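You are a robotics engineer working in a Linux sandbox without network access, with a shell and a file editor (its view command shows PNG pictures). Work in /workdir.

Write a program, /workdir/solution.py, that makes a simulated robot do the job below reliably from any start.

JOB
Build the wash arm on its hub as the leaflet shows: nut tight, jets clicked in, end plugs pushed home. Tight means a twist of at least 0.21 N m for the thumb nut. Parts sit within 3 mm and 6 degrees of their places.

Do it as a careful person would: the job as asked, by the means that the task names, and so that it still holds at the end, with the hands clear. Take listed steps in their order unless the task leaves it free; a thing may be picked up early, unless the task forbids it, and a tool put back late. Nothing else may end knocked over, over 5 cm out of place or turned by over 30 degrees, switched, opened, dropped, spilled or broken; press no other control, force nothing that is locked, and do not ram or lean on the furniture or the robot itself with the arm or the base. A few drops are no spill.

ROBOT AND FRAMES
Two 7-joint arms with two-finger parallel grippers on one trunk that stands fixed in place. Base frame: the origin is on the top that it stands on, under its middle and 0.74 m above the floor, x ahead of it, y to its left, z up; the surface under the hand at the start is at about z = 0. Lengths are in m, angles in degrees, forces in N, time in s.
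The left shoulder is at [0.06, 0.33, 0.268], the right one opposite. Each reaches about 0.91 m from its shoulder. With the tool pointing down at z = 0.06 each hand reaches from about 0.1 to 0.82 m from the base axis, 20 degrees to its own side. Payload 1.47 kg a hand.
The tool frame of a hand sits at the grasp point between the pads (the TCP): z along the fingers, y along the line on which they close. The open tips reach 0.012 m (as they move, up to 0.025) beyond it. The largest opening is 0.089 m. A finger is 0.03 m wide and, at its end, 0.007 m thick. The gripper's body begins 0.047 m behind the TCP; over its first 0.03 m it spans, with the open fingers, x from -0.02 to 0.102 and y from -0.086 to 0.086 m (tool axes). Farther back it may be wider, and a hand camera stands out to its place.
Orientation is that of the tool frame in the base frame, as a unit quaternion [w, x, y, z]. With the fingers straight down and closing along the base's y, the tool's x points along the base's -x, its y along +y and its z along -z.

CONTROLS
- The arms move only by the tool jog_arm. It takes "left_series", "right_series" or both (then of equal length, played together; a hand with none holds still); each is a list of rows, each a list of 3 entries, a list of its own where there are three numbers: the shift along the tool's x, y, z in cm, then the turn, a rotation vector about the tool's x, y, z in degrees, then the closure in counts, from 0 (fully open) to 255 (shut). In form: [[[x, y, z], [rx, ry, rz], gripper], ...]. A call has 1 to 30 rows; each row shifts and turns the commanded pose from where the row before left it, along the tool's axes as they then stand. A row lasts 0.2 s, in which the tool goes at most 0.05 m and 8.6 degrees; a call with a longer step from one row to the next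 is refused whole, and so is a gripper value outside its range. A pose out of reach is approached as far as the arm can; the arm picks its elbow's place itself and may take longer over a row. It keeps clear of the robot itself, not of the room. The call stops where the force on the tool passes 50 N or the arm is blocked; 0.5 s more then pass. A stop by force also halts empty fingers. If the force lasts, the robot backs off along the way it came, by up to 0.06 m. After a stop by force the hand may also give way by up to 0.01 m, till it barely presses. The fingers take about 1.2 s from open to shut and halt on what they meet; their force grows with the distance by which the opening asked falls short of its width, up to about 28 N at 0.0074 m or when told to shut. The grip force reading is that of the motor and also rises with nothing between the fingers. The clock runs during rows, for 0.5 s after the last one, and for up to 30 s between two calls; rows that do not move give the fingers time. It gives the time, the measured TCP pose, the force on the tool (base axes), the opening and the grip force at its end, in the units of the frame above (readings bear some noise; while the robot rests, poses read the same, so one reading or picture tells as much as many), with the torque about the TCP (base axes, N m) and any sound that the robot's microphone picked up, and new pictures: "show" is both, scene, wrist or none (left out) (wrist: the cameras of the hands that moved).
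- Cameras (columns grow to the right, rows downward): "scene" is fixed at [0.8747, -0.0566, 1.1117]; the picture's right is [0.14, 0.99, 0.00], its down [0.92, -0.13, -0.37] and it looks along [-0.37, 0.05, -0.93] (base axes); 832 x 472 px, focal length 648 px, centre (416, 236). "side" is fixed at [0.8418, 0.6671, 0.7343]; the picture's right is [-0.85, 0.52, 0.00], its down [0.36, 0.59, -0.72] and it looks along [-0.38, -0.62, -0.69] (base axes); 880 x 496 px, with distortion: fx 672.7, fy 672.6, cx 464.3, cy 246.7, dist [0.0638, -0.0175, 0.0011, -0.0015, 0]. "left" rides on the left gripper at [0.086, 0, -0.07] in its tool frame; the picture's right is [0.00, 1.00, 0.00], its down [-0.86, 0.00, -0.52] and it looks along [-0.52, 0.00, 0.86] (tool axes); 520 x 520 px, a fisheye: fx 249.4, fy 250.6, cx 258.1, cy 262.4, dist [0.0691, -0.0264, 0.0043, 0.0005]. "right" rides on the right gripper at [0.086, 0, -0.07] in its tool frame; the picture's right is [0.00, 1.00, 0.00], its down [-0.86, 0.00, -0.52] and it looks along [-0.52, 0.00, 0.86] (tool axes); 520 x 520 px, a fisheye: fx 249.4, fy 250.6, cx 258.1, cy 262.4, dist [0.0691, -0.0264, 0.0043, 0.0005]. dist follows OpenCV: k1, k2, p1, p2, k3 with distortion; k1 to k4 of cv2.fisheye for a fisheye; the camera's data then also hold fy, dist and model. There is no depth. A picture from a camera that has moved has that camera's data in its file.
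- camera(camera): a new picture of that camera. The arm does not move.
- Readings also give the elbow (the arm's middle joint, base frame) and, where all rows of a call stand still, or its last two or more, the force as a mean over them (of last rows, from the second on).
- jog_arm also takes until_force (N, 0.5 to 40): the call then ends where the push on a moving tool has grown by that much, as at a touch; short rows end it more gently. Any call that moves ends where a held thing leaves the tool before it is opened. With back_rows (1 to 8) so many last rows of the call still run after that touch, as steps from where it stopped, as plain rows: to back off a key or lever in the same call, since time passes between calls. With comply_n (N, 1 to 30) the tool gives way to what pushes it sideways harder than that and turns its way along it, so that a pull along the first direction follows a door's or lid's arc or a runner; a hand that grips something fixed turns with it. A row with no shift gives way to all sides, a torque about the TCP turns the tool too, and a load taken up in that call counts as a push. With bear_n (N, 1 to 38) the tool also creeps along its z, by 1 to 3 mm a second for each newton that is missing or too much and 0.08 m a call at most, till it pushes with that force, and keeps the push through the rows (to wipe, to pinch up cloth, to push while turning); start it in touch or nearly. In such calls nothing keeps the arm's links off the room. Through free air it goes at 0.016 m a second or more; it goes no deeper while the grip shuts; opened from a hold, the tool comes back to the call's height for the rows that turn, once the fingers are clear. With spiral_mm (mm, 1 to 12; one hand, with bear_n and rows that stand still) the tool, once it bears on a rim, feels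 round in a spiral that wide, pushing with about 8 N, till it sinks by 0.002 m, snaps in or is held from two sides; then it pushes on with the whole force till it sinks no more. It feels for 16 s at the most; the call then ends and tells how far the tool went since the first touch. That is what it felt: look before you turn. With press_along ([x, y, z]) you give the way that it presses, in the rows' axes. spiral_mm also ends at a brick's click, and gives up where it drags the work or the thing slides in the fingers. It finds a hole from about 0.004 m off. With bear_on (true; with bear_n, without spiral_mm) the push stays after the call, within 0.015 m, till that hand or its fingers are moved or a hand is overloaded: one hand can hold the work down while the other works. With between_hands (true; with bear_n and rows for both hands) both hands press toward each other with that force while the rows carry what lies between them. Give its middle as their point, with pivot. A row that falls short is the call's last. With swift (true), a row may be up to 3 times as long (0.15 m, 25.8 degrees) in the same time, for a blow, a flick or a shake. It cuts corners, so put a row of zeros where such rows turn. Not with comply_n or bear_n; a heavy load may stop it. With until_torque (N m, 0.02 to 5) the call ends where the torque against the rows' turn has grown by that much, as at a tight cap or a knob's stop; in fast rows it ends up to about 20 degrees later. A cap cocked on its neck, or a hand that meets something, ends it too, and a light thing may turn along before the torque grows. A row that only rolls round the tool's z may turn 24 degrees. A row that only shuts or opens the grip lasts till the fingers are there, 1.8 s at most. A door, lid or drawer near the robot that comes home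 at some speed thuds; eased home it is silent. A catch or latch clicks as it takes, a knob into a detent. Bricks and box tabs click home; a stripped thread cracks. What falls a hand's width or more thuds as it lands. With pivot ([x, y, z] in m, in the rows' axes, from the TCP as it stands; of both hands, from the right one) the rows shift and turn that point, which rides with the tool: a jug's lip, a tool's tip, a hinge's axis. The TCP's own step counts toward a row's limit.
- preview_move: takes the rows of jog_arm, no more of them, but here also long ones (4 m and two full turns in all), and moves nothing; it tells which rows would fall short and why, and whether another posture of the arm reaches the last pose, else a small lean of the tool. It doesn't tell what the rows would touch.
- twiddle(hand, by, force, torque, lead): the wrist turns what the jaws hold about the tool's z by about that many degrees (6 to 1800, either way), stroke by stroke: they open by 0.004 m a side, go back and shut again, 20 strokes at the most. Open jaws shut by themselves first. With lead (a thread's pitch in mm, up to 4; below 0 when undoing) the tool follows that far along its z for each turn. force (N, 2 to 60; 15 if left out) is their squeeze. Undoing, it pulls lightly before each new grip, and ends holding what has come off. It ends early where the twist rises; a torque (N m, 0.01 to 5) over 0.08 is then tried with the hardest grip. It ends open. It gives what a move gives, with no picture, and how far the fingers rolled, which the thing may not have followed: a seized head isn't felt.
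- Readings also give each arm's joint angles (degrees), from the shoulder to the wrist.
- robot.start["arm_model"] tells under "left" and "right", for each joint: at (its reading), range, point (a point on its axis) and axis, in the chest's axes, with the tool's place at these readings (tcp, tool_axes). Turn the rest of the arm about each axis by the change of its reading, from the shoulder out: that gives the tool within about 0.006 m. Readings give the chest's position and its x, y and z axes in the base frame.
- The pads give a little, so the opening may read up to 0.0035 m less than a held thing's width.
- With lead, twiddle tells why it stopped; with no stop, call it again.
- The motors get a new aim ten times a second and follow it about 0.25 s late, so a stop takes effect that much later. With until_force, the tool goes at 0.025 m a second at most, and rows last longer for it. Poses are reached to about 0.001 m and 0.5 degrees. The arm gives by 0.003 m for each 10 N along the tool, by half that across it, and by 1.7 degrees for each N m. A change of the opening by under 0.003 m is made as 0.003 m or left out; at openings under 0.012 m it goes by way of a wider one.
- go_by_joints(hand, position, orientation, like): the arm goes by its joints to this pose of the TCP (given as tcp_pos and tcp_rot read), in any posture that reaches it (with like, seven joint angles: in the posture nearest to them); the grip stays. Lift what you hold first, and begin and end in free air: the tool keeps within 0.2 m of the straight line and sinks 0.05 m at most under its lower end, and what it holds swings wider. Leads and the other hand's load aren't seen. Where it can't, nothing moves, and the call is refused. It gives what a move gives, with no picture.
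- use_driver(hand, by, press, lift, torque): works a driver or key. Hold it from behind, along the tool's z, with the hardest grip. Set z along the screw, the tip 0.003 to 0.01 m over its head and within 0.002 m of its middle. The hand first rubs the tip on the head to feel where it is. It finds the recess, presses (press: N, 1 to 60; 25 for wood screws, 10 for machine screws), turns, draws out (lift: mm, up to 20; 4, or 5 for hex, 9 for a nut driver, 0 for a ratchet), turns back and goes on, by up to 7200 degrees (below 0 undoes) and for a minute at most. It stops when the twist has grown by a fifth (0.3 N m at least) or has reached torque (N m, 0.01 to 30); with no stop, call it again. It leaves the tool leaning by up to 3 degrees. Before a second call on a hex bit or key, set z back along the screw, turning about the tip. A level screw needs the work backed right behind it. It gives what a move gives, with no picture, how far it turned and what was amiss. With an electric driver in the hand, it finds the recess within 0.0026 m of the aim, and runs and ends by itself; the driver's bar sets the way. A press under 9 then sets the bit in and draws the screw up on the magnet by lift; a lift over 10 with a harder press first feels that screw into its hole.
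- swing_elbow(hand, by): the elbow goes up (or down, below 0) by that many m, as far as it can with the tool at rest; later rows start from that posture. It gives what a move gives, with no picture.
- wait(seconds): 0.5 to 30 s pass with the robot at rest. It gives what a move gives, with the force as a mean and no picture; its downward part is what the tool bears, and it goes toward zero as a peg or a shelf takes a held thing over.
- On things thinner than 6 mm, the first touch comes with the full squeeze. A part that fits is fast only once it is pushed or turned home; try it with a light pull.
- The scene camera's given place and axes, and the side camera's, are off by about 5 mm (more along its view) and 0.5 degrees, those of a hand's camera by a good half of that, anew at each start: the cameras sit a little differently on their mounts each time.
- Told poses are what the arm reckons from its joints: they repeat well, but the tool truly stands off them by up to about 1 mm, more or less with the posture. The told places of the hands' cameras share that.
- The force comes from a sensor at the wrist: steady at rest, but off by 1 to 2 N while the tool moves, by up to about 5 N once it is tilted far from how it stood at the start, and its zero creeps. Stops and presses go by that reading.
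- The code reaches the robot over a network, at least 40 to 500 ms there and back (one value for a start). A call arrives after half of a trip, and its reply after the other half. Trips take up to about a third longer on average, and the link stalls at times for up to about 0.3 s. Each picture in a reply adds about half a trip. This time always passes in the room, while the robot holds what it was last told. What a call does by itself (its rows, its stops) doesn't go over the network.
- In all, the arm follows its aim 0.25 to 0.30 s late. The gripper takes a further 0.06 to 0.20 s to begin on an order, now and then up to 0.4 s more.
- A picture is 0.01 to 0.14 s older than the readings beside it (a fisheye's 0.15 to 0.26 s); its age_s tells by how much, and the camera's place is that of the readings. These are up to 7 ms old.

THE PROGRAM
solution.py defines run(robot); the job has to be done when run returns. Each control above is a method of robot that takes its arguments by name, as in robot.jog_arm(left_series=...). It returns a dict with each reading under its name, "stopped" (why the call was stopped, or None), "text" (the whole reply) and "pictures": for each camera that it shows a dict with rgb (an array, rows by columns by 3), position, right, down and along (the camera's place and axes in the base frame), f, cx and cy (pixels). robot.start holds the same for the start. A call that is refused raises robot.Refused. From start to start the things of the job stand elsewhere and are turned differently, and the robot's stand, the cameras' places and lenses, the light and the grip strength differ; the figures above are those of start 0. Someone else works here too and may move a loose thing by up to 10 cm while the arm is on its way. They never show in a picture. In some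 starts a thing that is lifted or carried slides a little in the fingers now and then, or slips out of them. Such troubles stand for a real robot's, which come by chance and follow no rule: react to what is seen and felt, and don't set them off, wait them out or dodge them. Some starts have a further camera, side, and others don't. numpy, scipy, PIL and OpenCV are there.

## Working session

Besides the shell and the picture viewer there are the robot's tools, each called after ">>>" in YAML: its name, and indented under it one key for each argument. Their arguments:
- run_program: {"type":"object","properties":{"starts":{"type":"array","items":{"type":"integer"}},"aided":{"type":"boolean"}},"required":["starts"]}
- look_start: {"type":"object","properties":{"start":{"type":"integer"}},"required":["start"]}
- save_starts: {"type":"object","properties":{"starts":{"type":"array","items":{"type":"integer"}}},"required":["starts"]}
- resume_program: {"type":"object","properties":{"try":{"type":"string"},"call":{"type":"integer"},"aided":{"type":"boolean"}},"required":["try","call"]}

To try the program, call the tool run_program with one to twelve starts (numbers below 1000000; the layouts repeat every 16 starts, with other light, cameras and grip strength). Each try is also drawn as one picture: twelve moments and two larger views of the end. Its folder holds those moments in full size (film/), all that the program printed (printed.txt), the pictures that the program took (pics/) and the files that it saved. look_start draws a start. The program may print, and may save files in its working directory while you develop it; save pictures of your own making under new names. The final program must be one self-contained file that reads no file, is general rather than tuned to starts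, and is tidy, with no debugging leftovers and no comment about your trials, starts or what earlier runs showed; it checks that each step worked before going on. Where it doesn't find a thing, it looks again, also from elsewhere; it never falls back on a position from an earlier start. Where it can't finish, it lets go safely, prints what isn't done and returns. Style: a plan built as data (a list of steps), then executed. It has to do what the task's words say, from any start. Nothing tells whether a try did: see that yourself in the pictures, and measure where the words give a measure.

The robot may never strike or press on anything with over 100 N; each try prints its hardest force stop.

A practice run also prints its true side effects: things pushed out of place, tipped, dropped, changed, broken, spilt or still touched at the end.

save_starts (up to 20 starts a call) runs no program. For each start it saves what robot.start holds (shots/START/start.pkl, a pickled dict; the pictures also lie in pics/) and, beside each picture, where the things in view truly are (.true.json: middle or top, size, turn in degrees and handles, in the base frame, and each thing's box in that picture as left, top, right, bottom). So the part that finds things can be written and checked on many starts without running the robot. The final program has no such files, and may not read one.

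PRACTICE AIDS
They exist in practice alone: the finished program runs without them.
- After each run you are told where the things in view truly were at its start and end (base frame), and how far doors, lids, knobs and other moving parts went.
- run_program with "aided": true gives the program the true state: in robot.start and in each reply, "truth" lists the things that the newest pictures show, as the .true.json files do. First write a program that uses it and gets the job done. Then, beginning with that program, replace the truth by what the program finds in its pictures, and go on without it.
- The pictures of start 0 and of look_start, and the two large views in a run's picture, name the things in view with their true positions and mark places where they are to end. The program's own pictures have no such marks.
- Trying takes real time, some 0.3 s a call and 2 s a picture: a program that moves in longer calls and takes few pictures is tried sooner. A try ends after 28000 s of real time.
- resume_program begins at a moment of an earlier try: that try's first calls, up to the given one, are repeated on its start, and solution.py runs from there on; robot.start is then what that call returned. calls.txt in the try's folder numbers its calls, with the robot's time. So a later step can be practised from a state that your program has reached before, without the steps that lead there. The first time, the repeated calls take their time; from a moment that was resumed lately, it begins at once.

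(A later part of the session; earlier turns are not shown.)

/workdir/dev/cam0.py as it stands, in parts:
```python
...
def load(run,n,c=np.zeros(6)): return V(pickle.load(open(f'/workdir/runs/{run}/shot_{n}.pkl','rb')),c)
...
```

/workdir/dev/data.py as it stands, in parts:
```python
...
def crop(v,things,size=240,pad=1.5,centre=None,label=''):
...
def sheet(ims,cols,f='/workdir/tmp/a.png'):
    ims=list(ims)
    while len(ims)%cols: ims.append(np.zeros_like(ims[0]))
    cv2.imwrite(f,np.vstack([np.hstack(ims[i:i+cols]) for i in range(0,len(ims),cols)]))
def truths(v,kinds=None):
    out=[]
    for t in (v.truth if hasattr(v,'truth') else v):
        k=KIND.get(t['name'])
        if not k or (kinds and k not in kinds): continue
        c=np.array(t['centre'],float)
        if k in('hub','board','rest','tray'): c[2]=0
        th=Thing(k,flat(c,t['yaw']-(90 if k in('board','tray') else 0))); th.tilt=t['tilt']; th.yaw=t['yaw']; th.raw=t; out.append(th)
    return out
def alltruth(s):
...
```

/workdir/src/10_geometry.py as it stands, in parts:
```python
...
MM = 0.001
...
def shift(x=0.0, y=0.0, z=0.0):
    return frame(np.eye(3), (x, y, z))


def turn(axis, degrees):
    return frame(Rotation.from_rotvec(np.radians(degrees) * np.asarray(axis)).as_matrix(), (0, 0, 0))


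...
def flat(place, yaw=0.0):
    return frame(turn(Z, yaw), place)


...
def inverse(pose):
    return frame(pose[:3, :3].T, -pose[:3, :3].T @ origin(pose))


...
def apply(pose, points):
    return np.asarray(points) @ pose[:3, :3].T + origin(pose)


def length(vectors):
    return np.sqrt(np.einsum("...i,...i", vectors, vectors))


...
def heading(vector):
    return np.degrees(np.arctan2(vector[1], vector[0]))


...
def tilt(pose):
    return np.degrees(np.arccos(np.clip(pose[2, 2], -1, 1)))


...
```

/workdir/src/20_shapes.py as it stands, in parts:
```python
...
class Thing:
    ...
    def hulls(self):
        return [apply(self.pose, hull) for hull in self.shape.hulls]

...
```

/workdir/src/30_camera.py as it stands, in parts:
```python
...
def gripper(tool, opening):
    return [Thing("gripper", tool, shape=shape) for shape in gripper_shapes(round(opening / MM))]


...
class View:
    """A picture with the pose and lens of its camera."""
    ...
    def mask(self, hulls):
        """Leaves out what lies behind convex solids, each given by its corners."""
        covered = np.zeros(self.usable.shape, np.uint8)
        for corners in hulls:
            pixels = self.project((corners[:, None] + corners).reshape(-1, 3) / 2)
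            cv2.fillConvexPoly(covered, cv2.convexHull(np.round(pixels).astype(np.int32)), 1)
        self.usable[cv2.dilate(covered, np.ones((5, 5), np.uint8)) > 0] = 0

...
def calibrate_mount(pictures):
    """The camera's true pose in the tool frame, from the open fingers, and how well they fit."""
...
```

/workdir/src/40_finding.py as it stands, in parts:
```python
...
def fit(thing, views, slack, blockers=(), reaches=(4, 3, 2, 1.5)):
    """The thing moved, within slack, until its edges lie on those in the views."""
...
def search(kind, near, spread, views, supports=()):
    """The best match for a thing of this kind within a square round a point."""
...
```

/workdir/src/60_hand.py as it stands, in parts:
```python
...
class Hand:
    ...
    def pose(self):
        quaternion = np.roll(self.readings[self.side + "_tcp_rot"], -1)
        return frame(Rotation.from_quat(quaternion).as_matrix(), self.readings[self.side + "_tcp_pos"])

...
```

>>> run_program:
  starts: [36,40,41,42,43,44,45,46,47]
  aided: true

```text
start 36: the program ran to its end; ended at 25 s after 16 calls; force stops 0; side effects: none; picture: runs/015_start36/film.png
truly, at the start (base frame, m): wash arm hub middle [0.535, 0.021, 0.047], turned 169.0 degrees; bearing ring middle [0.46, 0.275, 0.023], turned 90.0 degrees; wash arm middle [0.498, -0.268, 0.026], turned 149.0 degrees; end plug middle [0.4, 0.295, 0.029], turned -90.0 degrees; end plug middle [0.4, 0.365, 0.029], turned 90.0 degrees; brass spacer middle [0.46, 0.33, 0.022], turned 90.0 degrees; blue jet middle [0.565, 0.33, 0.021], turned 90.0 degrees; blue jet middle [0.515, 0.33, 0.021], turned 90.0 degrees; red jet middle [0.565, 0.28, 0.021], turned 90.0 degrees; blue jet middle [0.515, 0.38, 0.021], turned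 90.0 degrees; blue jet middle [0.526, 0.424, 0.008], turned -179.0 degrees; red jet middle [0.535, 0.227, 0.008], turned 50.0 degrees; thumb nut middle [0.46, 0.385, 0.027], turned 90.0 degrees; blue saucer middle [0.38, 0.6, 0.018], turned 90.0 degrees; green drying board middle [0.48, 0.33, 0.013], turned 90.0 degrees; glass holder middle [0.26, 0.597, 0.035], turned 90.0 degrees
truly, at the end (base frame, m): wash arm hub middle [0.535, 0.021, 0.047], turned 169.0 degrees; bearing ring middle [0.46, 0.275, 0.023], turned 90.0 degrees; wash arm middle [0.498, -0.268, 0.026], turned 149.0 degrees; end plug middle [0.4, 0.295, 0.029], turned -90.0 degrees; end plug middle [0.4, 0.365, 0.029], turned 90.0 degrees; brass spacer middle [0.46, 0.33, 0.022], turned 90.0 degrees; blue jet middle [0.565, 0.33, 0.021], turned 90.0 degrees; blue jet middle [0.515, 0.33, 0.021], turned 90.0 degrees; red jet middle [0.565, 0.28, 0.021], turned 90.0 degrees; blue jet middle [0.515, 0.38, 0.021], turned 90.0 degrees; blue jet middle [0.526, 0.424, 0.008], turned -179.0 degrees; red jet middle [0.535, 0.227, 0.008], turned 50.0 degrees; thumb nut middle [0.46, 0.385, 0.027], turned 90.0 degrees; blue saucer middle [0.38, 0.6, 0.018], turned 90.0 degrees; red napkin middle [0.532, 0.777, 0.028], its own corners [[0.553, 0.747, 0.001], [0.534, 0.901, 0.001], [0.436, 0.713, 0.027], [0.518, 0.628, 0.009]], 21% lying open; glass holder middle [0.26, 0.597, 0.035], turned 90.0 degrees
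right 28.1 [20.5 -0.2 -0.4 92.3 -0.2 87.9  0.2] [ 0.5044 -0.1683  0.3796]
right 28.1 [  5.8  -0.1 -13.7  92.1  -0.2  87.9   0.1] [ 0.5287 -0.3961  0.3797]
right 28.1 [ -8.4   0.  -26.7  92.   -0.1  87.9   0.1] [ 0.4477 -0.6024  0.3795]
left -26.0 [-13.    0.1  33.2  91.8  -0.2  88.1   0.2] [0.5052 0.1671 0.3799]
left -26.0 [-25.6   0.1  17.6  91.9   0.   88.1   0. ] [0.5292 0.3954 0.3796]
left -26.0 [-37.8   0.2   2.8  91.6   0.   88.4  -0.1] [0.448  0.6019 0.3802]

start 40: the program ran to its end; ended at 27 s after 16 calls; force stops 0; side effects: none; picture: runs/015_start40/film.png
truly, at the start (base frame, m): wash arm hub middle [0.493, -0.096, 0.047], turned 93.0 degrees; bearing ring middle [0.46, 0.175, 0.023], turned 90.0 degrees; wash arm middle [0.536, -0.409, 0.026], turned -72.0 degrees; end plug middle [0.4, 0.195, 0.029], turned -90.0 degrees; end plug middle [0.4, 0.265, 0.029], turned 90.0 degrees; brass spacer middle [0.441, 0.285, 0.022], turned 98.0 degrees; blue jet middle [0.509, 0.33, 0.008], turned 94.0 degrees; blue jet middle [0.548, 0.128, 0.008], turned 173.0 degrees; red jet middle [0.404, 0.089, 0.008], turned 102.0 degrees; blue jet middle [0.546, 0.325, 0.008], turned -176.0 degrees; blue jet middle [0.606, 0.272, 0.008], turned -105.0 degrees; red jet middle [0.607, 0.16, 0.008], turned 30.0 degrees; thumb nut middle [0.351, 0.315, 0.012], turned 42.0 degrees; wash arm leaflet middle [0.2, 0.012, 0.133], turned 99.0 degrees; glass holder middle [0.26, 0.497, 0.035], turned 90.0 degrees; blue saucer middle [0.38, 0.5, 0.018], turned 90.0 degrees
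truly, at the end (base frame, m): wash arm hub middle [0.493, -0.096, 0.047], turned 93.0 degrees; bearing ring middle [0.46, 0.175, 0.023], turned 90.0 degrees; wash arm middle [0.536, -0.409, 0.026], turned -72.0 degrees; end plug middle [0.4, 0.195, 0.029], turned -90.0 degrees; end plug middle [0.4, 0.265, 0.029], turned 90.0 degrees; brass spacer middle [0.441, 0.285, 0.022], turned 98.0 degrees; blue jet middle [0.509, 0.33, 0.008], turned 94.0 degrees; blue jet middle [0.548, 0.128, 0.008], turned 173.0 degrees; red jet middle [0.404, 0.089, 0.008], turned 102.0 degrees; blue jet middle [0.546, 0.325, 0.008], turned -176.0 degrees; blue jet middle [0.606, 0.272, 0.008], turned -105.0 degrees; red jet middle [0.607, 0.16, 0.008], turned 30.0 degrees; thumb nut middle [0.351, 0.315, 0.012], turned 42.0 degrees; red napkin middle [0.532, 0.677, 0.028], its own corners [[0.553, 0.647, 0.001], [0.534, 0.801, 0.001], [0.436, 0.613, 0.027], [0.518, 0.528, 0.009]], 21% lying open; blue saucer middle [0.38, 0.5, 0.018], turned 90.0 degrees; glass holder middle [0.26, 0.497, 0.035], turned 90.0 degrees
right 27.5 [19.9  0.   0.1 91.9  0.  88.1 -0.1] [ 0.5049 -0.1682  0.38  ]
right 27.5 [  5.2   0.  -13.2  91.9   0.   88.2  -0.1] [ 0.5285 -0.3959  0.3797]
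right 27.5 [ -8.8  -0.3 -26.1  92.4  -0.2  87.6   0. ] [ 0.4477 -0.6015  0.3792]
left 59.00000000000001 [ 54.3   0.2 -34.4  91.7   0.1  88.3  -0.1] [0.5047 0.168  0.3799]
left 59.00000000000001 [ 37.3   0.3 -45.4  91.7   0.   88.2   0. ] [0.5292 0.3962 0.3798]
left 59.00000000000001 [ 21.3   0.3 -56.4  91.7   0.1  88.3  -0.2] [0.4477 0.6017 0.3804]

start 41: the program ran to its end; ended at 36 s after 16 calls; force stops 0; side effects: none; picture: runs/015_start41/film.png
truly, at the start (base frame, m): wash arm hub middle [0.496, -0.073, 0.047], turned -5.0 degrees; bearing ring middle [0.46, 0.175, 0.023], turned 90.0 degrees; wash arm middle [0.438, -0.367, 0.026], turned -33.0 degrees; end plug middle [0.4, 0.195, 0.029], turned -90.0 degrees; end plug middle [0.4, 0.265, 0.029], turned 90.0 degrees; brass spacer middle [0.46, 0.23, 0.022], turned 90.0 degrees; blue jet middle [0.565, 0.23, 0.021], turned 90.0 degrees; blue jet middle [0.445, 0.328, 0.008], turned 0.0 degrees; red jet middle [0.565, 0.18, 0.021], turned 90.0 degrees; blue jet middle [0.515, 0.28, 0.021], turned 90.0 degrees; blue jet middle [0.36, 0.32, 0.008], turned 103.0 degrees; red jet middle [0.515, 0.18, 0.021], turned 90.0 degrees; thumb nut middle [0.491, 0.333, 0.015], turned -162.0 degrees; green drying board middle [0.48, 0.23, 0.013], turned 90.0 degrees; blue saucer middle [0.38, 0.5, 0.018], turned 90.0 degrees; glass holder middle [0.26, 0.497, 0.035], turned 90.0 degrees
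truly, at the end (base frame, m): wash arm hub middle [0.496, -0.073, 0.047], turned -5.0 degrees; bearing ring middle [0.46, 0.175, 0.023], turned 90.0 degrees; wash arm middle [0.438, -0.367, 0.026], turned -33.0 degrees; end plug middle [0.4, 0.195, 0.029], turned -90.0 degrees; end plug middle [0.4, 0.265, 0.029], turned 90.0 degrees; brass spacer middle [0.46, 0.23, 0.022], turned 90.0 degrees; blue jet middle [0.565, 0.23, 0.021], turned 90.0 degrees; blue jet middle [0.445, 0.328, 0.008], turned 0.0 degrees; red jet middle [0.565, 0.18, 0.021], turned 90.0 degrees; blue jet middle [0.515, 0.28, 0.021], turned 90.0 degrees; blue jet middle [0.36, 0.32, 0.008], turned 103.0 degrees; red jet middle [0.515, 0.18, 0.021], turned 90.0 degrees; thumb nut middle [0.491, 0.333, 0.015], turned -162.0 degrees; red napkin middle [0.532, 0.677, 0.028], its own corners [[0.553, 0.647, 0.001], [0.534, 0.801, 0.001], [0.436, 0.613, 0.027], [0.518, 0.528, 0.009]], 21% lying open; blue saucer middle [0.38, 0.5, 0.018], turned 90.0 degrees; glass holder middle [0.26, 0.497, 0.035], turned 90.0 degrees
right 4.5 [ 4.2  0.  15.8 92.  -0.1 88.   0.1] [ 0.5051 -0.1678  0.3795]
right 4.5 [-9.4  0.   1.5 92.1 -0.2 87.9  0. ] [ 0.5289 -0.3959  0.3794]
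right 4.5 [-22.6   0.  -12.4  92.    0.   87.9  -0.2] [ 0.4483 -0.6015  0.3794]
left 48.9 [ 43.9  -0.1 -23.9  92.2   0.   87.9  -0.2] [0.5049 0.1686 0.3795]
left 48.9 [ 27.6   0.2 -35.7  91.8   0.3  88.2  -0.1] [0.5292 0.3959 0.3797]
left 48.9 [ 12.1   0.3 -47.3  91.7   0.3  88.2  -0.4] [0.4478 0.6021 0.3793]

start 42: the program ran to its end; ended at 29 s after 16 calls; force stops 0; side effects: none; picture: runs/015_start42/film.png
truly, at the start (base frame, m): wash arm hub middle [0.483, -0.496, 0.047], turned 92.0 degrees; bearing ring middle [0.41, -0.223, 0.023], turned 167.0 degrees; wash arm middle [0.398, -0.766, 0.025], turned 43.0 degrees; end plug middle [0.344, -0.243, 0.029], turned -18.0 degrees; end plug middle [0.35, -0.185, 0.029], turned 90.0 degrees; brass spacer middle [0.473, -0.127, 0.014], turned 54.0 degrees; blue jet middle [0.558, -0.214, 0.008], turned 160.0 degrees; blue jet middle [0.408, -0.314, 0.008], turned 1.0 degrees; red jet middle [0.515, -0.27, 0.021], turned 90.0 degrees; blue jet middle [0.465, -0.17, 0.021], turned 90.0 degrees; blue jet middle [0.302, -0.122, 0.008], turned -146.0 degrees; red jet middle [0.465, -0.27, 0.021], turned 90.0 degrees; thumb nut middle [0.41, -0.165, 0.027], turned 90.0 degrees; blue saucer middle [0.33, 0.05, 0.018], turned 90.0 degrees; glass holder middle [0.21, 0.047, 0.035], turned 90.0 degrees; white serving board middle [0.235, 0.05, 0.005], turned 90.0 degrees
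truly, at the end (base frame, m): wash arm hub middle [0.483, -0.496, 0.047], turned 92.0 degrees; bearing ring middle [0.41, -0.223, 0.023], turned 167.0 degrees; wash arm middle [0.398, -0.766, 0.025], turned 43.0 degrees; end plug middle [0.344, -0.243, 0.029], turned -18.0 degrees; end plug middle [0.35, -0.185, 0.029], turned 90.0 degrees; brass spacer middle [0.473, -0.127, 0.014], turned 54.0 degrees; blue jet middle [0.558, -0.214, 0.008], turned 160.0 degrees; blue jet middle [0.408, -0.314, 0.008], turned 1.0 degrees; red jet middle [0.515, -0.27, 0.021], turned 90.0 degrees; blue jet middle [0.465, -0.17, 0.021], turned 90.0 degrees; blue jet middle [0.302, -0.122, 0.008], turned -146.0 degrees; red jet middle [0.465, -0.27, 0.021], turned 90.0 degrees; thumb nut middle [0.41, -0.165, 0.027], turned 90.0 degrees; yellow drying board middle [0.431, -0.811, 0.008], turned 94.0 degrees
left 48.5 [27.1  0.2 -7.1 91.7  0.  88.2  0. ] [0.5053 0.1674 0.3797]
left 48.5 [ 11.9   0.1 -20.   91.9   0.1  88.   -0.2] [0.5292 0.3959 0.3799]
left 48.5 [ -2.4  -0.3 -32.4  92.3  -0.1  87.7  -0.1] [0.4479 0.6012 0.3801]
right -52.8 [-45.9  -0.2  65.6  92.1   0.2  87.9  -0.3] [ 0.5048 -0.1685  0.3797]
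right -52.8 [-56.1   0.1  48.1  91.9   0.1  88.   -0.2] [ 0.5292 -0.3962  0.3794]
right -52.8 [-66.4   0.1  31.4  91.8  -0.1  88.2  -0.2] [ 0.4481 -0.602   0.3797]

start 43: the program ran to its end; ended at 28 s after 16 calls; force stops 0; side effects: none; picture: runs/015_start43/film.png
truly, at the start (base frame, m): wash arm hub middle [0.433, -0.567, 0.047], turned 88.0 degrees; bearing ring middle [0.4, -0.285, 0.023], turned 105.0 degrees; wash arm middle [0.454, -0.861, 0.026], turned 96.0 degrees; end plug middle [0.353, -0.346, 0.02], turned -52.0 degrees; end plug middle [0.302, -0.227, 0.029], turned -126.0 degrees; brass spacer middle [0.386, -0.232, 0.022], turned 105.0 degrees; blue jet middle [0.56, -0.247, 0.008], turned 98.0 degrees; blue jet middle [0.44, -0.218, 0.021], turned 105.0 degrees; red jet middle [0.559, -0.287, 0.008], turned 79.0 degrees; blue jet middle [0.427, -0.17, 0.021], turned 105.0 degrees; blue jet middle [0.452, -0.114, 0.008], turned 90.0 degrees; red jet middle [0.452, -0.267, 0.021], turned 105.0 degrees; thumb nut middle [0.373, -0.179, 0.027], turned 105.0 degrees; blue saucer middle [0.33, 0.05, 0.018], turned 90.0 degrees; glass holder middle [0.21, 0.047, 0.035], turned 90.0 degrees; white serving board middle [0.235, 0.05, 0.005], turned 90.0 degrees
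truly, at the end (base frame, m): wash arm hub middle [0.433, -0.567, 0.047], turned 88.0 degrees; bearing ring middle [0.4, -0.285, 0.023], turned 105.0 degrees; wash arm middle [0.454, -0.861, 0.026], turned 96.0 degrees; end plug middle [0.353, -0.346, 0.02], turned -52.0 degrees; end plug middle [0.302, -0.227, 0.029], turned -126.0 degrees; brass spacer middle [0.386, -0.232, 0.022], turned 105.0 degrees; blue jet middle [0.56, -0.247, 0.008], turned 98.0 degrees; blue jet middle [0.44, -0.218, 0.021], turned 105.0 degrees; red jet middle [0.559, -0.287, 0.008], turned 79.0 degrees; blue jet middle [0.427, -0.17, 0.021], turned 105.0 degrees; blue jet middle [0.452, -0.114, 0.008], turned 90.0 degrees; red jet middle [0.452, -0.267, 0.021], turned 105.0 degrees; thumb nut middle [0.373, -0.179, 0.027], turned 105.0 degrees; yellow drying board middle [0.44, -0.819, 0.008], turned 80.0 degrees
left 41.0 [20.6  0.1 -0.7 91.9  0.1 88.1 -0.3] [0.5051 0.1686 0.3795]
left 41.0 [  6.    0.  -13.8  91.9  -0.2  88.    0.1] [0.5289 0.3958 0.38  ]
left 41.0 [ -8.2  -0.1 -26.8  92.1  -0.1  87.8  -0.1] [0.4478 0.6023 0.3797]
right -66.2 [-57.5   0.2  77.7  92.   -0.3  88.    0.1] [ 0.505  -0.1682  0.3797]
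right -66.2 [-67.4   0.1  59.5  91.9  -0.3  88.1   0.2] [ 0.5287 -0.3958  0.3797]
right -66.2 [-77.2   0.   42.1  92.    0.   88.1  -0.1] [ 0.4477 -0.6016  0.3793]

start 44: the program ran to its end; ended at 26 s after 16 calls; force stops 0; side effects: none; picture: runs/015_start44/film.png
truly, at the start (base frame, m): wash arm hub middle [0.432, -0.05, 0.047], turned -136.0 degrees; bearing ring middle [0.462, 0.133, 0.014], turned 71.0 degrees; wash arm middle [0.536, -0.403, 0.026], turned -78.0 degrees; end plug middle [0.4, 0.195, 0.029], turned -90.0 degrees; end plug middle [0.4, 0.265, 0.029], turned 90.0 degrees; brass spacer middle [0.402, 0.324, 0.013], turned 12.0 degrees; blue jet middle [0.589, 0.327, 0.008], turned 36.0 degrees; blue jet middle [0.515, 0.23, 0.021], turned 90.0 degrees; red jet middle [0.607, 0.179, 0.008], turned 6.0 degrees; blue jet middle [0.488, 0.333, 0.008], turned -77.0 degrees; blue jet middle [0.565, 0.28, 0.021], turned 90.0 degrees; red jet middle [0.53, 0.132, 0.008], turned 165.0 degrees; thumb nut middle [0.46, 0.285, 0.027], turned 90.0 degrees; wash arm leaflet middle [0.187, 0.015, 0.133], turned 92.0 degrees; glass holder middle [0.26, 0.497, 0.035], turned 90.0 degrees; blue saucer middle [0.38, 0.5, 0.018], turned 90.0 degrees
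truly, at the end (base frame, m): wash arm hub middle [0.432, -0.05, 0.047], turned -136.0 degrees; bearing ring middle [0.462, 0.133, 0.014], turned 71.0 degrees; wash arm middle [0.536, -0.403, 0.026], turned -78.0 degrees; end plug middle [0.4, 0.195, 0.029], turned -90.0 degrees; end plug middle [0.4, 0.265, 0.029], turned 90.0 degrees; brass spacer middle [0.402, 0.324, 0.013], turned 12.0 degrees; blue jet middle [0.589, 0.327, 0.008], turned 36.0 degrees; blue jet middle [0.515, 0.23, 0.021], turned 90.0 degrees; red jet middle [0.607, 0.179, 0.008], turned 6.0 degrees; blue jet middle [0.488, 0.333, 0.008], turned -77.0 degrees; blue jet middle [0.565, 0.28, 0.021], turned 90.0 degrees; red jet middle [0.53, 0.132, 0.008], turned 165.0 degrees; thumb nut middle [0.46, 0.285, 0.027], turned 90.0 degrees; red napkin middle [0.532, 0.677, 0.028], its own corners [[0.553, 0.647, 0.001], [0.534, 0.801, 0.001], [0.436, 0.613, 0.027], [0.518, 0.528, 0.009]], 21% lying open; blue saucer middle [0.38, 0.5, 0.018], turned 90.0 degrees; glass holder middle [0.26, 0.497, 0.035], turned 90.0 degrees
right 37.4 [22.1  0.1 -2.3 91.9  0.2 88.1 -0.3] [ 0.505  -0.1686  0.3795]
right 37.4 [  7.3   0.2 -15.5  91.7   0.2  88.3  -0.3] [ 0.5293 -0.3964  0.3796]
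right 37.4 [ -6.9   0.2 -28.3  91.8   0.2  88.2  -0.3] [ 0.4477 -0.6019  0.3791]
left 40.70000000000001 [ 36.5  -0.1 -16.5  92.1   0.   88.    0.1] [0.5045 0.1683 0.38  ]
left 40.70000000000001 [ 20.8   0.1 -28.8  91.9   0.   88.1  -0.1] [0.5289 0.3955 0.3797]
left 40.70000000000001 [  5.7   0.4 -40.9  91.7   0.3  88.3  -0.3] [0.4483 0.6015 0.3795]

start 45: the program ran to its end; ended at 27 s after 16 calls; force stops 0; side effects: none; picture: runs/015_start45/film.png
truly, at the start (base frame, m): wash arm hub middle [0.419, -0.58, 0.047], turned -123.0 degrees; bearing ring middle [0.525, -0.227, 0.023], turned 176.0 degrees; wash arm middle [0.418, -0.865, 0.025], turned 36.0 degrees; end plug middle [0.35, -0.255, 0.029], turned -90.0 degrees; end plug middle [0.35, -0.185, 0.029], turned 90.0 degrees; brass spacer middle [0.41, -0.22, 0.022], turned 90.0 degrees; blue jet middle [0.506, -0.316, 0.008], turned -148.0 degrees; blue jet middle [0.368, -0.319, 0.008], turned 159.0 degrees; red jet middle [0.515, -0.27, 0.021], turned 90.0 degrees; blue jet middle [0.465, -0.17, 0.021], turned 90.0 degrees; blue jet middle [0.515, -0.17, 0.021], turned 90.0 degrees; red jet middle [0.465, -0.27, 0.021], turned 90.0 degrees; thumb nut middle [0.41, -0.165, 0.027], turned 90.0 degrees; blue saucer middle [0.33, 0.05, 0.018], turned 90.0 degrees; green drying board middle [0.43, -0.22, 0.013], turned 90.0 degrees; red napkin middle [0.482, 0.227, 0.028], its own corners [[0.503, 0.197, 0.001], [0.484, 0.351, 0.001], [0.386, 0.163, 0.027], [0.468, 0.078, 0.009]], 21% lying open
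truly, at the end (base frame, m): wash arm hub middle [0.419, -0.58, 0.047], turned -123.0 degrees; bearing ring middle [0.525, -0.227, 0.023], turned 176.0 degrees; wash arm middle [0.418, -0.865, 0.025], turned 36.0 degrees; end plug middle [0.35, -0.255, 0.029], turned -90.0 degrees; end plug middle [0.35, -0.185, 0.029], turned 90.0 degrees; brass spacer middle [0.41, -0.22, 0.022], turned 90.0 degrees; blue jet middle [0.506, -0.316, 0.008], turned -148.0 degrees; blue jet middle [0.368, -0.319, 0.008], turned 159.0 degrees; red jet middle [0.515, -0.27, 0.021], turned 90.0 degrees; blue jet middle [0.465, -0.17, 0.021], turned 90.0 degrees; blue jet middle [0.515, -0.17, 0.021], turned 90.0 degrees; red jet middle [0.465, -0.27, 0.021], turned 90.0 degrees; thumb nut middle [0.41, -0.165, 0.027], turned 90.0 degrees; yellow drying board middle [0.434, -0.821, 0.008], turned 93.0 degrees; wash arm leaflet middle [0.105, -0.634, 0.133], turned 99.0 degrees
left 34.2 [26.1  0.1 -6.1 92.  -0.1 88.   0. ] [0.5052 0.1679 0.3793]
left 34.2 [ 10.9   0.1 -19.1  91.9   0.1  88.2  -0.1] [0.5287 0.3966 0.3794]
left 34.2 [ -3.4  -0.2 -31.6  92.2  -0.2  87.8   0.1] [0.4476 0.602  0.3795]
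right -62.8 [-56.7  -0.5  76.3  92.2   0.5  87.8  -0.3] [ 0.505  -0.1679  0.3793]
right -62.8 [-66.1   0.   58.1  92.    0.   88.    0. ] [ 0.5289 -0.3961  0.3798]
right -62.8 [-76.    0.   40.9  92.    0.1  88.   -0.1] [ 0.4476 -0.6012  0.3794]

start 46: the program ran to its end; ended at 28 s after 16 calls; force stops 0; side effects: none; picture: runs/015_start46/film.png
truly, at the start (base frame, m): wash arm hub middle [0.425, -0.048, 0.047], turned 21.0 degrees; bearing ring middle [0.46, 0.175, 0.023], turned 90.0 degrees; wash arm middle [0.505, -0.376, 0.026], turned 161.0 degrees; end plug middle [0.4, 0.195, 0.029], turned -90.0 degrees; end plug middle [0.4, 0.265, 0.029], turned 90.0 degrees; brass spacer middle [0.494, 0.273, 0.022], turned -157.0 degrees; blue jet middle [0.565, 0.23, 0.021], turned 90.0 degrees; blue jet middle [0.515, 0.23, 0.021], turned 90.0 degrees; red jet middle [0.507, 0.127, 0.008], turned 159.0 degrees; blue jet middle [0.503, 0.333, 0.008], turned -125.0 degrees; blue jet middle [0.565, 0.28, 0.021], turned 90.0 degrees; red jet middle [0.515, 0.18, 0.021], turned 90.0 degrees; thumb nut middle [0.441, 0.334, 0.015], turned -179.0 degrees; glass holder middle [0.26, 0.497, 0.035], turned 90.0 degrees; green drying board middle [0.48, 0.23, 0.013], turned 90.0 degrees; tall coffee glass middle [0.165, 0.52, 0.066], turned 90.0 degrees
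truly, at the end (base frame, m): wash arm hub middle [0.425, -0.048, 0.047], turned 21.0 degrees; bearing ring middle [0.46, 0.175, 0.023], turned 90.0 degrees; wash arm middle [0.505, -0.376, 0.026], turned 161.0 degrees; end plug middle [0.4, 0.195, 0.029], turned -90.0 degrees; end plug middle [0.4, 0.265, 0.029], turned 90.0 degrees; brass spacer middle [0.494, 0.273, 0.022], turned -157.0 degrees; blue jet middle [0.565, 0.23, 0.021], turned 90.0 degrees; blue jet middle [0.515, 0.23, 0.021], turned 90.0 degrees; red jet middle [0.507, 0.127, 0.008], turned 159.0 degrees; blue jet middle [0.503, 0.333, 0.008], turned -125.0 degrees; blue jet middle [0.565, 0.28, 0.021], turned 90.0 degrees; red jet middle [0.515, 0.18, 0.021], turned 90.0 degrees; thumb nut middle [0.441, 0.334, 0.015], turned -179.0 degrees; red napkin middle [0.532, 0.677, 0.028], its own corners [[0.553, 0.647, 0.001], [0.534, 0.801, 0.001], [0.436, 0.613, 0.027], [0.518, 0.528, 0.009]], 21% lying open; blue saucer middle [0.38, 0.5, 0.018], turned 90.0 degrees; glass holder middle [0.26, 0.497, 0.035], turned 90.0 degrees
right 27.400000000000002 [20.   0.1  0.  91.9  0.  88.1 -0.2] [ 0.505  -0.1679  0.3795]
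right 27.400000000000002 [  5.3  -0.1 -13.3  92.2   0.   87.8  -0.1] [ 0.5291 -0.3958  0.3798]
right 27.400000000000002 [ -8.8   0.  -26.3  92.1   0.1  87.9  -0.2] [ 0.4481 -0.6018  0.3796]
left 40.3 [ 35.7  -0.1 -15.7  92.1   0.1  87.9  -0.1] [0.5049 0.168  0.3799]
left 40.3 [ 20.    0.  -28.1  92.    0.   88.   -0.1] [0.5289 0.3964 0.3798]
left 40.3 [  5.    0.2 -40.2  91.8   0.2  88.1  -0.3] [0.4479 0.6018 0.3794]

start 47: the program ran to its end; ended at 28 s after 16 calls; force stops 0; side effects: none; picture: runs/015_start47/film.png
truly, at the start (base frame, m): wash arm hub middle [0.402, -0.49, 0.047], turned -143.0 degrees; bearing ring middle [0.562, -0.277, 0.013], turned 89.0 degrees; wash arm middle [0.481, -0.781, 0.025], turned -132.0 degrees; end plug middle [0.358, -0.291, 0.029], turned 85.0 degrees; end plug middle [0.344, -0.173, 0.029], turned 178.0 degrees; brass spacer middle [0.54, -0.23, 0.022], turned 89.0 degrees; blue jet middle [0.3, -0.225, 0.008], turned -19.0 degrees; blue jet middle [0.393, -0.118, 0.008], turned 0.0 degrees; red jet middle [0.515, -0.27, 0.021], turned 90.0 degrees; blue jet middle [0.465, -0.17, 0.021], turned 90.0 degrees; blue jet middle [0.515, -0.17, 0.021], turned 90.0 degrees; red jet middle [0.509, -0.322, 0.008], turned 26.0 degrees; thumb nut middle [0.328, -0.123, 0.013], turned -176.0 degrees; blue saucer middle [0.33, 0.05, 0.018], turned 90.0 degrees; glass holder middle [0.21, 0.047, 0.035], turned 90.0 degrees; white serving board middle [0.235, 0.05, 0.005], turned 90.0 degrees
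truly, at the end (base frame, m): wash arm hub middle [0.402, -0.49, 0.047], turned -143.0 degrees; bearing ring middle [0.562, -0.277, 0.013], turned 89.0 degrees; wash arm middle [0.481, -0.781, 0.025], turned -132.0 degrees; end plug middle [0.358, -0.291, 0.029], turned 85.0 degrees; end plug middle [0.344, -0.173, 0.029], turned 178.0 degrees; brass spacer middle [0.54, -0.23, 0.022], turned 89.0 degrees; blue jet middle [0.3, -0.225, 0.008], turned -19.0 degrees; blue jet middle [0.393, -0.118, 0.008], turned 0.0 degrees; red jet middle [0.515, -0.27, 0.021], turned 90.0 degrees; blue jet middle [0.465, -0.17, 0.021], turned 90.0 degrees; blue jet middle [0.515, -0.17, 0.021], turned 90.0 degrees; red jet middle [0.509, -0.322, 0.008], turned 26.0 degrees; thumb nut middle [0.328, -0.123, 0.013], turned -176.0 degrees; wash arm leaflet middle [0.153, -0.641, 0.133], turned 87.0 degrees; yellow drying board middle [0.457, -0.827, 0.008], turned 92.0 degrees
left 42.7 [27.8  0.1 -7.7 91.9 -0.1 88.   0. ] [0.505  0.1678 0.3795]
left 42.7 [ 12.6   0.1 -20.5  91.9  -0.1  88.1   0. ] [0.529  0.3955 0.3797]
left 42.7 [ -2.    0.1 -33.   91.9   0.   88.2   0. ] [0.4478 0.601  0.3795]
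right -49.9 [-42.    0.   61.9  92.    0.   88.1   0. ] [ 0.505  -0.1688  0.3795]
right -49.9 [-52.6   0.   44.6  91.9  -0.1  88.1  -0.1] [ 0.5284 -0.3961  0.3797]
right -49.9 [-63.1   0.   28.1  91.9  -0.2  88.1   0. ] [ 0.4474 -0.6022  0.38  ]
```

```bash
cd /workdir; python3 - <<'E'
import pickle,numpy as np,glob
for f in sorted(glob.glob('runs/01[45]_*/tour.pkl')):
    D=pickle.load(open(f,'rb')); o=[]
    for d in D:
        for t in d['truth'] or []:
            if 'leaflet' in t['name']:
                e=(tuple(int(np.degrees(p[0])) for p in d['post']),round(t['centre'][0]*1e3),round(t['centre'][1]*1e3),int(t['yaw']))
                if not o or o[-1][1:]!=e[1:]: o.append(e)
                last=e[0]
    print(f[5:16],o,last)
E
```

```text
014_start32 [((18, 28), 181, -32, 96)] (18, 15)
014_start33 [((19, 37), 203, -20, 95)] (19, 15)
014_start34 [((17, 23), 184, -17, 84)] (17, 16)
014_start35 [((-42, -42), 97, -661, 77)] (-42, -42)
014_start36 [((16, 28), 183, -44, 90)] (-9, 16)
014_start37 [((18, 28), 205, -8, 90)] (18, 15)
014_start38 [((19, 109), 165, 18, 90)] (19, 18)
014_start39 [((18, 0), 159, 16, 89)] (18, 20)
015_start36 [] (18, 20)
015_start40 [((54, -8), 200, 12, 99)] (54, -8)
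015_start41 [] (54, -8)
015_start42 [((27, -52), 109, -676, 95)] (-2, -52)
015_start43 [] (-2, -52)
015_start44 [] (-2, -52)
015_start45 [((-3, -76), 105, -634, 99)] (-3, -76)
015_start46 [((40, -8), 162, -3, 91)] (40, -8)
015_start47 [((27, -49), 153, -641, 87)] (-2, -63)
```

```bash
cd /workdir; export OMP_NUM_THREADS=1 OPENBLAS_NUM_THREADS=1; cat > dev/t_tour.py <<'E'
exec(open('/workdir/dev/data.py').read())
H={'hub':0,'board':0,'rest':0,'tray':0,'arm':.025,'leaflet':.133}
def tour(s):
    D=pickle.load(open(sorted(glob.glob(f'/workdir/runs/01[45]_start{s}/tour.pkl'))[0],'rb')); G={}
    for i,h in enumerate(('left','right')):
        P=[d for d in D if d['cam']==h]; m,q=calibrate_mount([d['pic'] for d in P]); G[h]=[]
        for d in P:
            v=View(d['pic'],d['tool'][i]@m); v.mask(gripper(d['tool'][i],.0888)[0].hulls()); G[h].append(v)
    for d in D:
        if d['cam'] in('scene','side'): G[d['cam']]=[View(d['pic'])]
    tr=[t for d in D for t in d['truth'] or []]+alltruth(s)
    return G,tr
if __name__=='__main__':
  for s in eval(sys.argv[2]):
    G,tr=tour(s); out=[]; t0=time.time()
    for k in sys.argv[1].split(','):
        t=(truths(tr,[k])+[Thing(k,flat([.285,.6 if s%16 in(4,6,7) else .5,0]))])[0]; out.append('| '+k)
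        for n in('scene','left','right'):
            R=sorted([search(k,np.array([x,y,H[k]]),.13,G[n]) for x in((.2,) if k in('leaflet','tray') else (.35,.6)) for y in np.arange(-.875,.7,.25)],key=lambda f:-f.score)
            good=[r for r in R if length(r.place-t.place)<.03]; bad=[r.score for r in R if length(r.place-t.place)>=.03][0]
            out.append(f'{n[0]} '+(f'{length(good[0].place-t.place)/MM:2.0f} {good[0].score:.2f}' if good else ' -  -  ')+f'/{bad:.2f}')
    print(s,' '.join(out),f'{time.time()-t0:.0f}s',flush=True)
E
python3 dev/t_tour.py leaflet,tray 'range(32,40)' > tmp/o1 & python3 dev/t_tour.py leaflet,tray 'range(40,48)' > tmp/o2; wait; cat tmp/o1 tmp/o2
```

```text
32 | leaflet s  -  -  /0.63 l 20 0.85/0.36 r  -  -  /0.53 | tray s  8 1.41/0.89 l  2 1.44/0.70 r  -  -  /0.63 35s
33 | leaflet s 22 0.90/0.55 l 25 0.61/0.52 r 20 0.84/0.26 | tray s  8 1.23/0.77 l  0 1.44/0.70 r  -  -  /0.76 36s
34 | leaflet s  -  -  /0.64 l 23 0.37/0.59 r 26 0.63/0.30 | tray s  7 1.27/0.76 l  0 1.41/0.72 r  -  -  /0.60 34s
35 | leaflet s 22 1.26/0.47 l  -  -  /0.29 r  -  -  /0.55 | tray s 18 1.23/0.95 l  3 1.19/0.64 r  6 1.08/0.76 35s
36 | leaflet s 20 1.05/0.68 l 22 0.86/0.43 r 25 0.51/0.52 | tray s  9 1.25/0.82 l  1 1.29/0.71 r  -  -  /0.62 38s
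37 | leaflet s 21 1.34/0.68 l 22 0.71/0.42 r  -  -  /0.50 | tray s  2 1.34/0.88 l  2 1.47/0.77 r  -  -  /0.70 39s
38 | leaflet s  -  -  /1.07 l 24 0.63/0.40 r 26 0.62/0.41 | tray s 11 1.35/0.82 l  2 1.27/0.60 r  -  -  /0.61 35s
39 | leaflet s  -  -  /1.54 l  -  -  /0.42 r 28 0.91/0.34 | tray s 11 1.20/0.92 l  2 1.27/0.67 r  -  -  /0.67 35s
40 | leaflet s  -  -  /1.41 l 27 0.41/0.57 r 24 0.52/0.26 | tray s 21 1.28/0.87 l  2 1.37/0.70 r 13 0.92/0.65 36s
41 | leaflet s 25 1.43/0.75 l 29 0.54/0.55 r  -  -  /0.56 | tray s  7 1.38/0.77 l  1 1.33/0.60 r 10 0.91/0.65 35s
42 | leaflet s 10 0.94/0.53 l  -  -  /0.34 r  -  -  /0.62 | tray s  3 1.39/0.84 l  1 1.20/0.72 r  3 1.04/0.64 35s
43 | leaflet s 26 0.72/0.51 l  -  -  /0.38 r  -  -  /0.65 | tray s 12 1.30/0.79 l  4 1.09/0.72 r  3 1.03/0.88 37s
44 | leaflet s 18 1.36/0.54 l  7 1.07/0.26 r 16 0.58/0.43 | tray s 17 1.46/0.92 l  3 1.38/0.66 r  6 0.93/0.62 40s
45 | leaflet s  8 1.00/0.50 l  -  -  /0.39 r 28 0.84/0.36 | tray s  9 1.28/0.75 l  2 1.15/0.66 r  3 1.04/0.74 38s
46 | leaflet s 18 1.47/0.40 l 25 0.58/0.56 r 24 0.63/0.46 | tray s  7 1.32/0.86 l  1 1.39/0.70 r  8 0.90/0.58 35s
47 | leaflet s 18 1.23/0.43 l  -  -  /0.33 r 23 1.15/0.47 | tray s  6 1.35/1.03 l  3 1.20/0.68 r  2 1.04/0.64 35s
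```

```bash
cd /workdir; export OMP_NUM_THREADS=1 OPENBLAS_NUM_THREADS=1; python3 - <<'E'
import re
s=open('dev/data.py').read()
s=s.replace("th.tilt=t['tilt']","th.pose=flat(c,t['yaw']-90)@shift(.021)@turn(Y,60) if k=='leaflet' else th.pose; th.tilt=t['tilt']")
open('dev/data.py','w').write(s)
E
python3 dev/t_tour.py leaflet,hub,arm,rest 'range(32,40)' > tmp/o1 & python3 dev/t_tour.py leaflet,hub,arm,rest 'range(40,48)' > tmp/o2; wait; cat tmp/o1 tmp/o2
```

```text
Still running in the background as job /tmp/bash_jobs.1000/91e973273d21 (pid 4141).
```

```bash
cd /workdir; sleep 240; cat tmp/o1 tmp/o2
```

```text
32 | leaflet s 23 0.63/0.52 l 10 0.85/0.36 r  -  -  /0.53 | hub s  7 0.85/0.46 l  0 0.90/0.40 r  3 0.81/0.39 | arm s  7 1.28/0.82 l  -  -  /0.60 r  3 1.06/0.75 | rest s  8 2.09/0.89 l  1 1.31/0.59 r  3 1.91/0.73 123s
33 | leaflet s 13 0.90/0.55 l 24 0.61/0.52 r  1 0.84/0.26 | hub s  4 1.01/0.51 l  3 0.98/0.39 r  2 0.87/0.40 | arm s  9 1.10/0.72 l  -  -  /0.55 r  2 1.09/0.75 | rest s  8 2.17/0.93 l  2 1.22/0.63 r  1 2.08/0.74 122s
34 | leaflet s 28 0.56/0.64 l 27 0.59/0.30 r 16 0.63/0.30 | hub s  5 0.94/0.49 l  4 1.00/0.41 r  1 0.90/0.47 | arm s  6 1.18/0.85 l  -  -  /0.61 r  1 1.05/0.73 | rest s  6 2.04/0.94 l  5 1.23/0.60 r  1 1.90/0.83 118s
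35 | leaflet s  7 1.26/0.47 l  -  -  /0.29 r 27 0.55/0.32 | hub s 11 0.98/0.59 l  -  -  /0.42 r  1 0.65/0.37 | arm s 11 1.13/0.80 l  -  -  /0.47 r  4 0.81/0.45 | rest s  8 2.15/1.02 l  -  -  /0.57 r  3 1.54/0.54 111s
36 | leaflet s  6 1.05/0.68 l  8 0.86/0.43 r 15 0.51/0.52 | hub s  8 0.89/0.47 l  1 0.89/0.40 r  1 0.93/0.47 | arm s  8 1.18/0.84 l  3 0.94/0.68 r  1 1.14/0.83 | rest s  9 1.98/0.85 l  3 1.10/0.58 r  2 1.84/0.50 123s
37 | leaflet s  0 1.34/0.57 l 10 0.71/0.26 r 23 0.50/0.38 | hub s  1 0.96/0.44 l  1 0.93/0.41 r  3 0.83/0.45 | arm s  3 1.27/0.84 l  -  -  /0.54 r  3 1.26/0.62 | rest s  3 2.15/1.69 l  5 1.07/1.11 r  3 1.82/1.37 120s
38 | leaflet s  -  -  /1.07 l  4 0.63/0.36 r 16 0.62/0.41 | hub s  7 0.91/0.52 l  3 0.90/0.46 r  2 0.88/0.41 | arm s  6 1.01/0.80 l 14 0.69/0.66 r  2 0.87/0.69 | rest s  8 2.06/0.87 l  5 1.23/0.54 r  1 1.98/1.56 108s
40 | leaflet s 15 1.41/0.49 l 24 0.57/0.41 r 17 0.52/0.26 | hub s 14 0.90/0.44 l  2 0.81/0.39 r  0 0.83/0.49 | arm s 13 1.17/0.80 l  -  -  /0.56 r  2 1.00/0.72 | rest s 13 2.10/0.94 l  4 1.41/0.68 r  1 1.95/0.73 126s
41 | leaflet s  6 1.43/0.75 l 27 0.55/0.27 r 28 0.56/0.30 | hub s  6 0.90/0.40 l  1 0.84/0.39 r  1 0.88/0.47 | arm s  6 1.21/0.93 l  4 0.84/0.67 r  1 1.11/0.87 | rest s  6 1.74/0.94 l  3 0.68/0.67 r  1 1.79/0.69 124s
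42 | leaflet s 12 0.94/0.53 l  -  -  /0.34 r 18 0.62/0.34 | hub s  6 0.92/0.48 l  -  -  /0.47 r  1 0.65/0.34 | arm s  7 0.94/0.77 l  -  -  /0.56 r  3 0.74/0.58 | rest s  6 2.08/1.65 l  -  -  /0.63 r  3 1.77/1.37 116s
43 | leaflet s  9 0.72/0.51 l  -  -  /0.38 r 28 0.65/0.39 | hub s 14 0.94/0.48 l  -  -  /0.38 r  0 0.88/0.43 | arm s 15 1.07/0.67 l  -  -  /0.52 r  2 0.82/0.68 | rest s 15 2.09/1.70 l  -  -  /0.65 r  0 1.96/1.55 114s
44 | leaflet s 25 1.36/0.54 l 15 1.07/0.57 r 22 0.58/0.43 | hub s  8 0.93/0.46 l  3 0.73/0.40 r  2 0.83/0.50 | arm s  8 1.18/0.81 l  -  -  /0.51 r  2 1.09/0.71 | rest s  7 2.13/0.92 l  8 1.37/0.63 r  2 2.02/0.76 126s
45 | leaflet s 15 1.00/0.50 l  -  -  /0.39 r  8 0.84/0.36 | hub s 10 0.86/0.44 l  -  -  /0.45 r  3 0.84/0.40 | arm s 11 1.27/0.83 l  -  -  /0.61 r  3 0.89/0.69 | rest s  9 2.03/1.59 l  -  -  /0.69 r  3 1.80/1.36 119s
46 | leaflet s  9 1.47/0.40 l 15 0.58/0.30 r 14 0.63/0.25 | hub s  6 0.91/0.55 l  2 0.80/0.37 r  1 0.81/0.48 | arm s  5 1.38/0.86 l  2 0.80/0.59 r  1 1.18/0.74 | rest s  5 1.93/0.90 l  1 1.11/0.62 r  1 1.58/0.73 115s
```

```bash
cd /workdir; export OMP_NUM_THREADS=1 OPENBLAS_NUM_THREADS=1; cat > tmp/q.py <<'E'
__name__='x'
exec(open('/workdir/dev/t_tour.py').read())
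ims=[]
for s in (32,33,34,37,38,39,40,41,44):
    G,tr=tour(s); t=truths(tr,['leaflet'])[0]; V=[G['left'][0],G['right'][0]]
    f=fit(t,V,[.02]*3+[.1]*3,reaches=(16,12,8,6,4,3,2,2))
    print(s,'hand',apply(inverse(flat(t.raw['centre'],t.yaw-90)),f.place)/MM,round(tilt(f.pose),1),round(heading(f.pose[:3,1])-t.yaw,1),round(f.score,2),end=' ')
    g=search('leaflet',t.place,.1,G['scene']); print('scene',(g.place-f.place)/MM,round(heading(g.pose[:3,1])-t.yaw,1),round(g.edge,2),round(g.coarse,2))
    if s in(32,38): ims+=[crop(v,[f],size=450,pad=1.0) for v in V+G['scene']]
sheet(ims,3)
E
python3 tmp/q.py
```

```text
32 hand [18.52  0.03  3.58] 60.2 0.7 0.77 scene [14.44 -3.29 -3.58] 2.6 0.74 0.39
33 hand [19.69  0.37  3.3 ] 59.7 -0.6 0.9 scene [-2.48  1.32 -3.3 ] -1.4 0.95 0.39
34 hand [21.55  0.58  2.78] 59.5 0.6 0.8 scene [27.8  -2.87 -2.78] 6.8 0.83 0.44
37 hand [23.23  0.02  2.76] 60.0 -0.4 0.79 scene [-2.53 -0.25 -2.76] -0.3 0.96 0.38
38 hand [24.47 -2.17  4.15] 60.6 0.0 0.71 scene [31.06 16.09 -4.15] -5.0 0.46 0.6
39 hand [20.26 -0.17  3.29] 60.0 0.1 0.77 scene [21.9   4.82 -3.29] -6.6 0.89 0.66
40 hand [21.55 -1.22  2.36] 59.2 -0.0 0.78 scene [14.22 -2.04 -2.36] -0.5 0.96 0.45
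41 hand [21.23  0.95  3.28] 59.6 0.2 0.87 scene [ 2.54  4.25 -3.28] -0.0 0.93 0.51
44 hand [ 6.35 -4.05  2.98] 59.0 3.6 0.76 scene [ -3.86 -13.25  -2.98] 5.3 0.95 0.41
```

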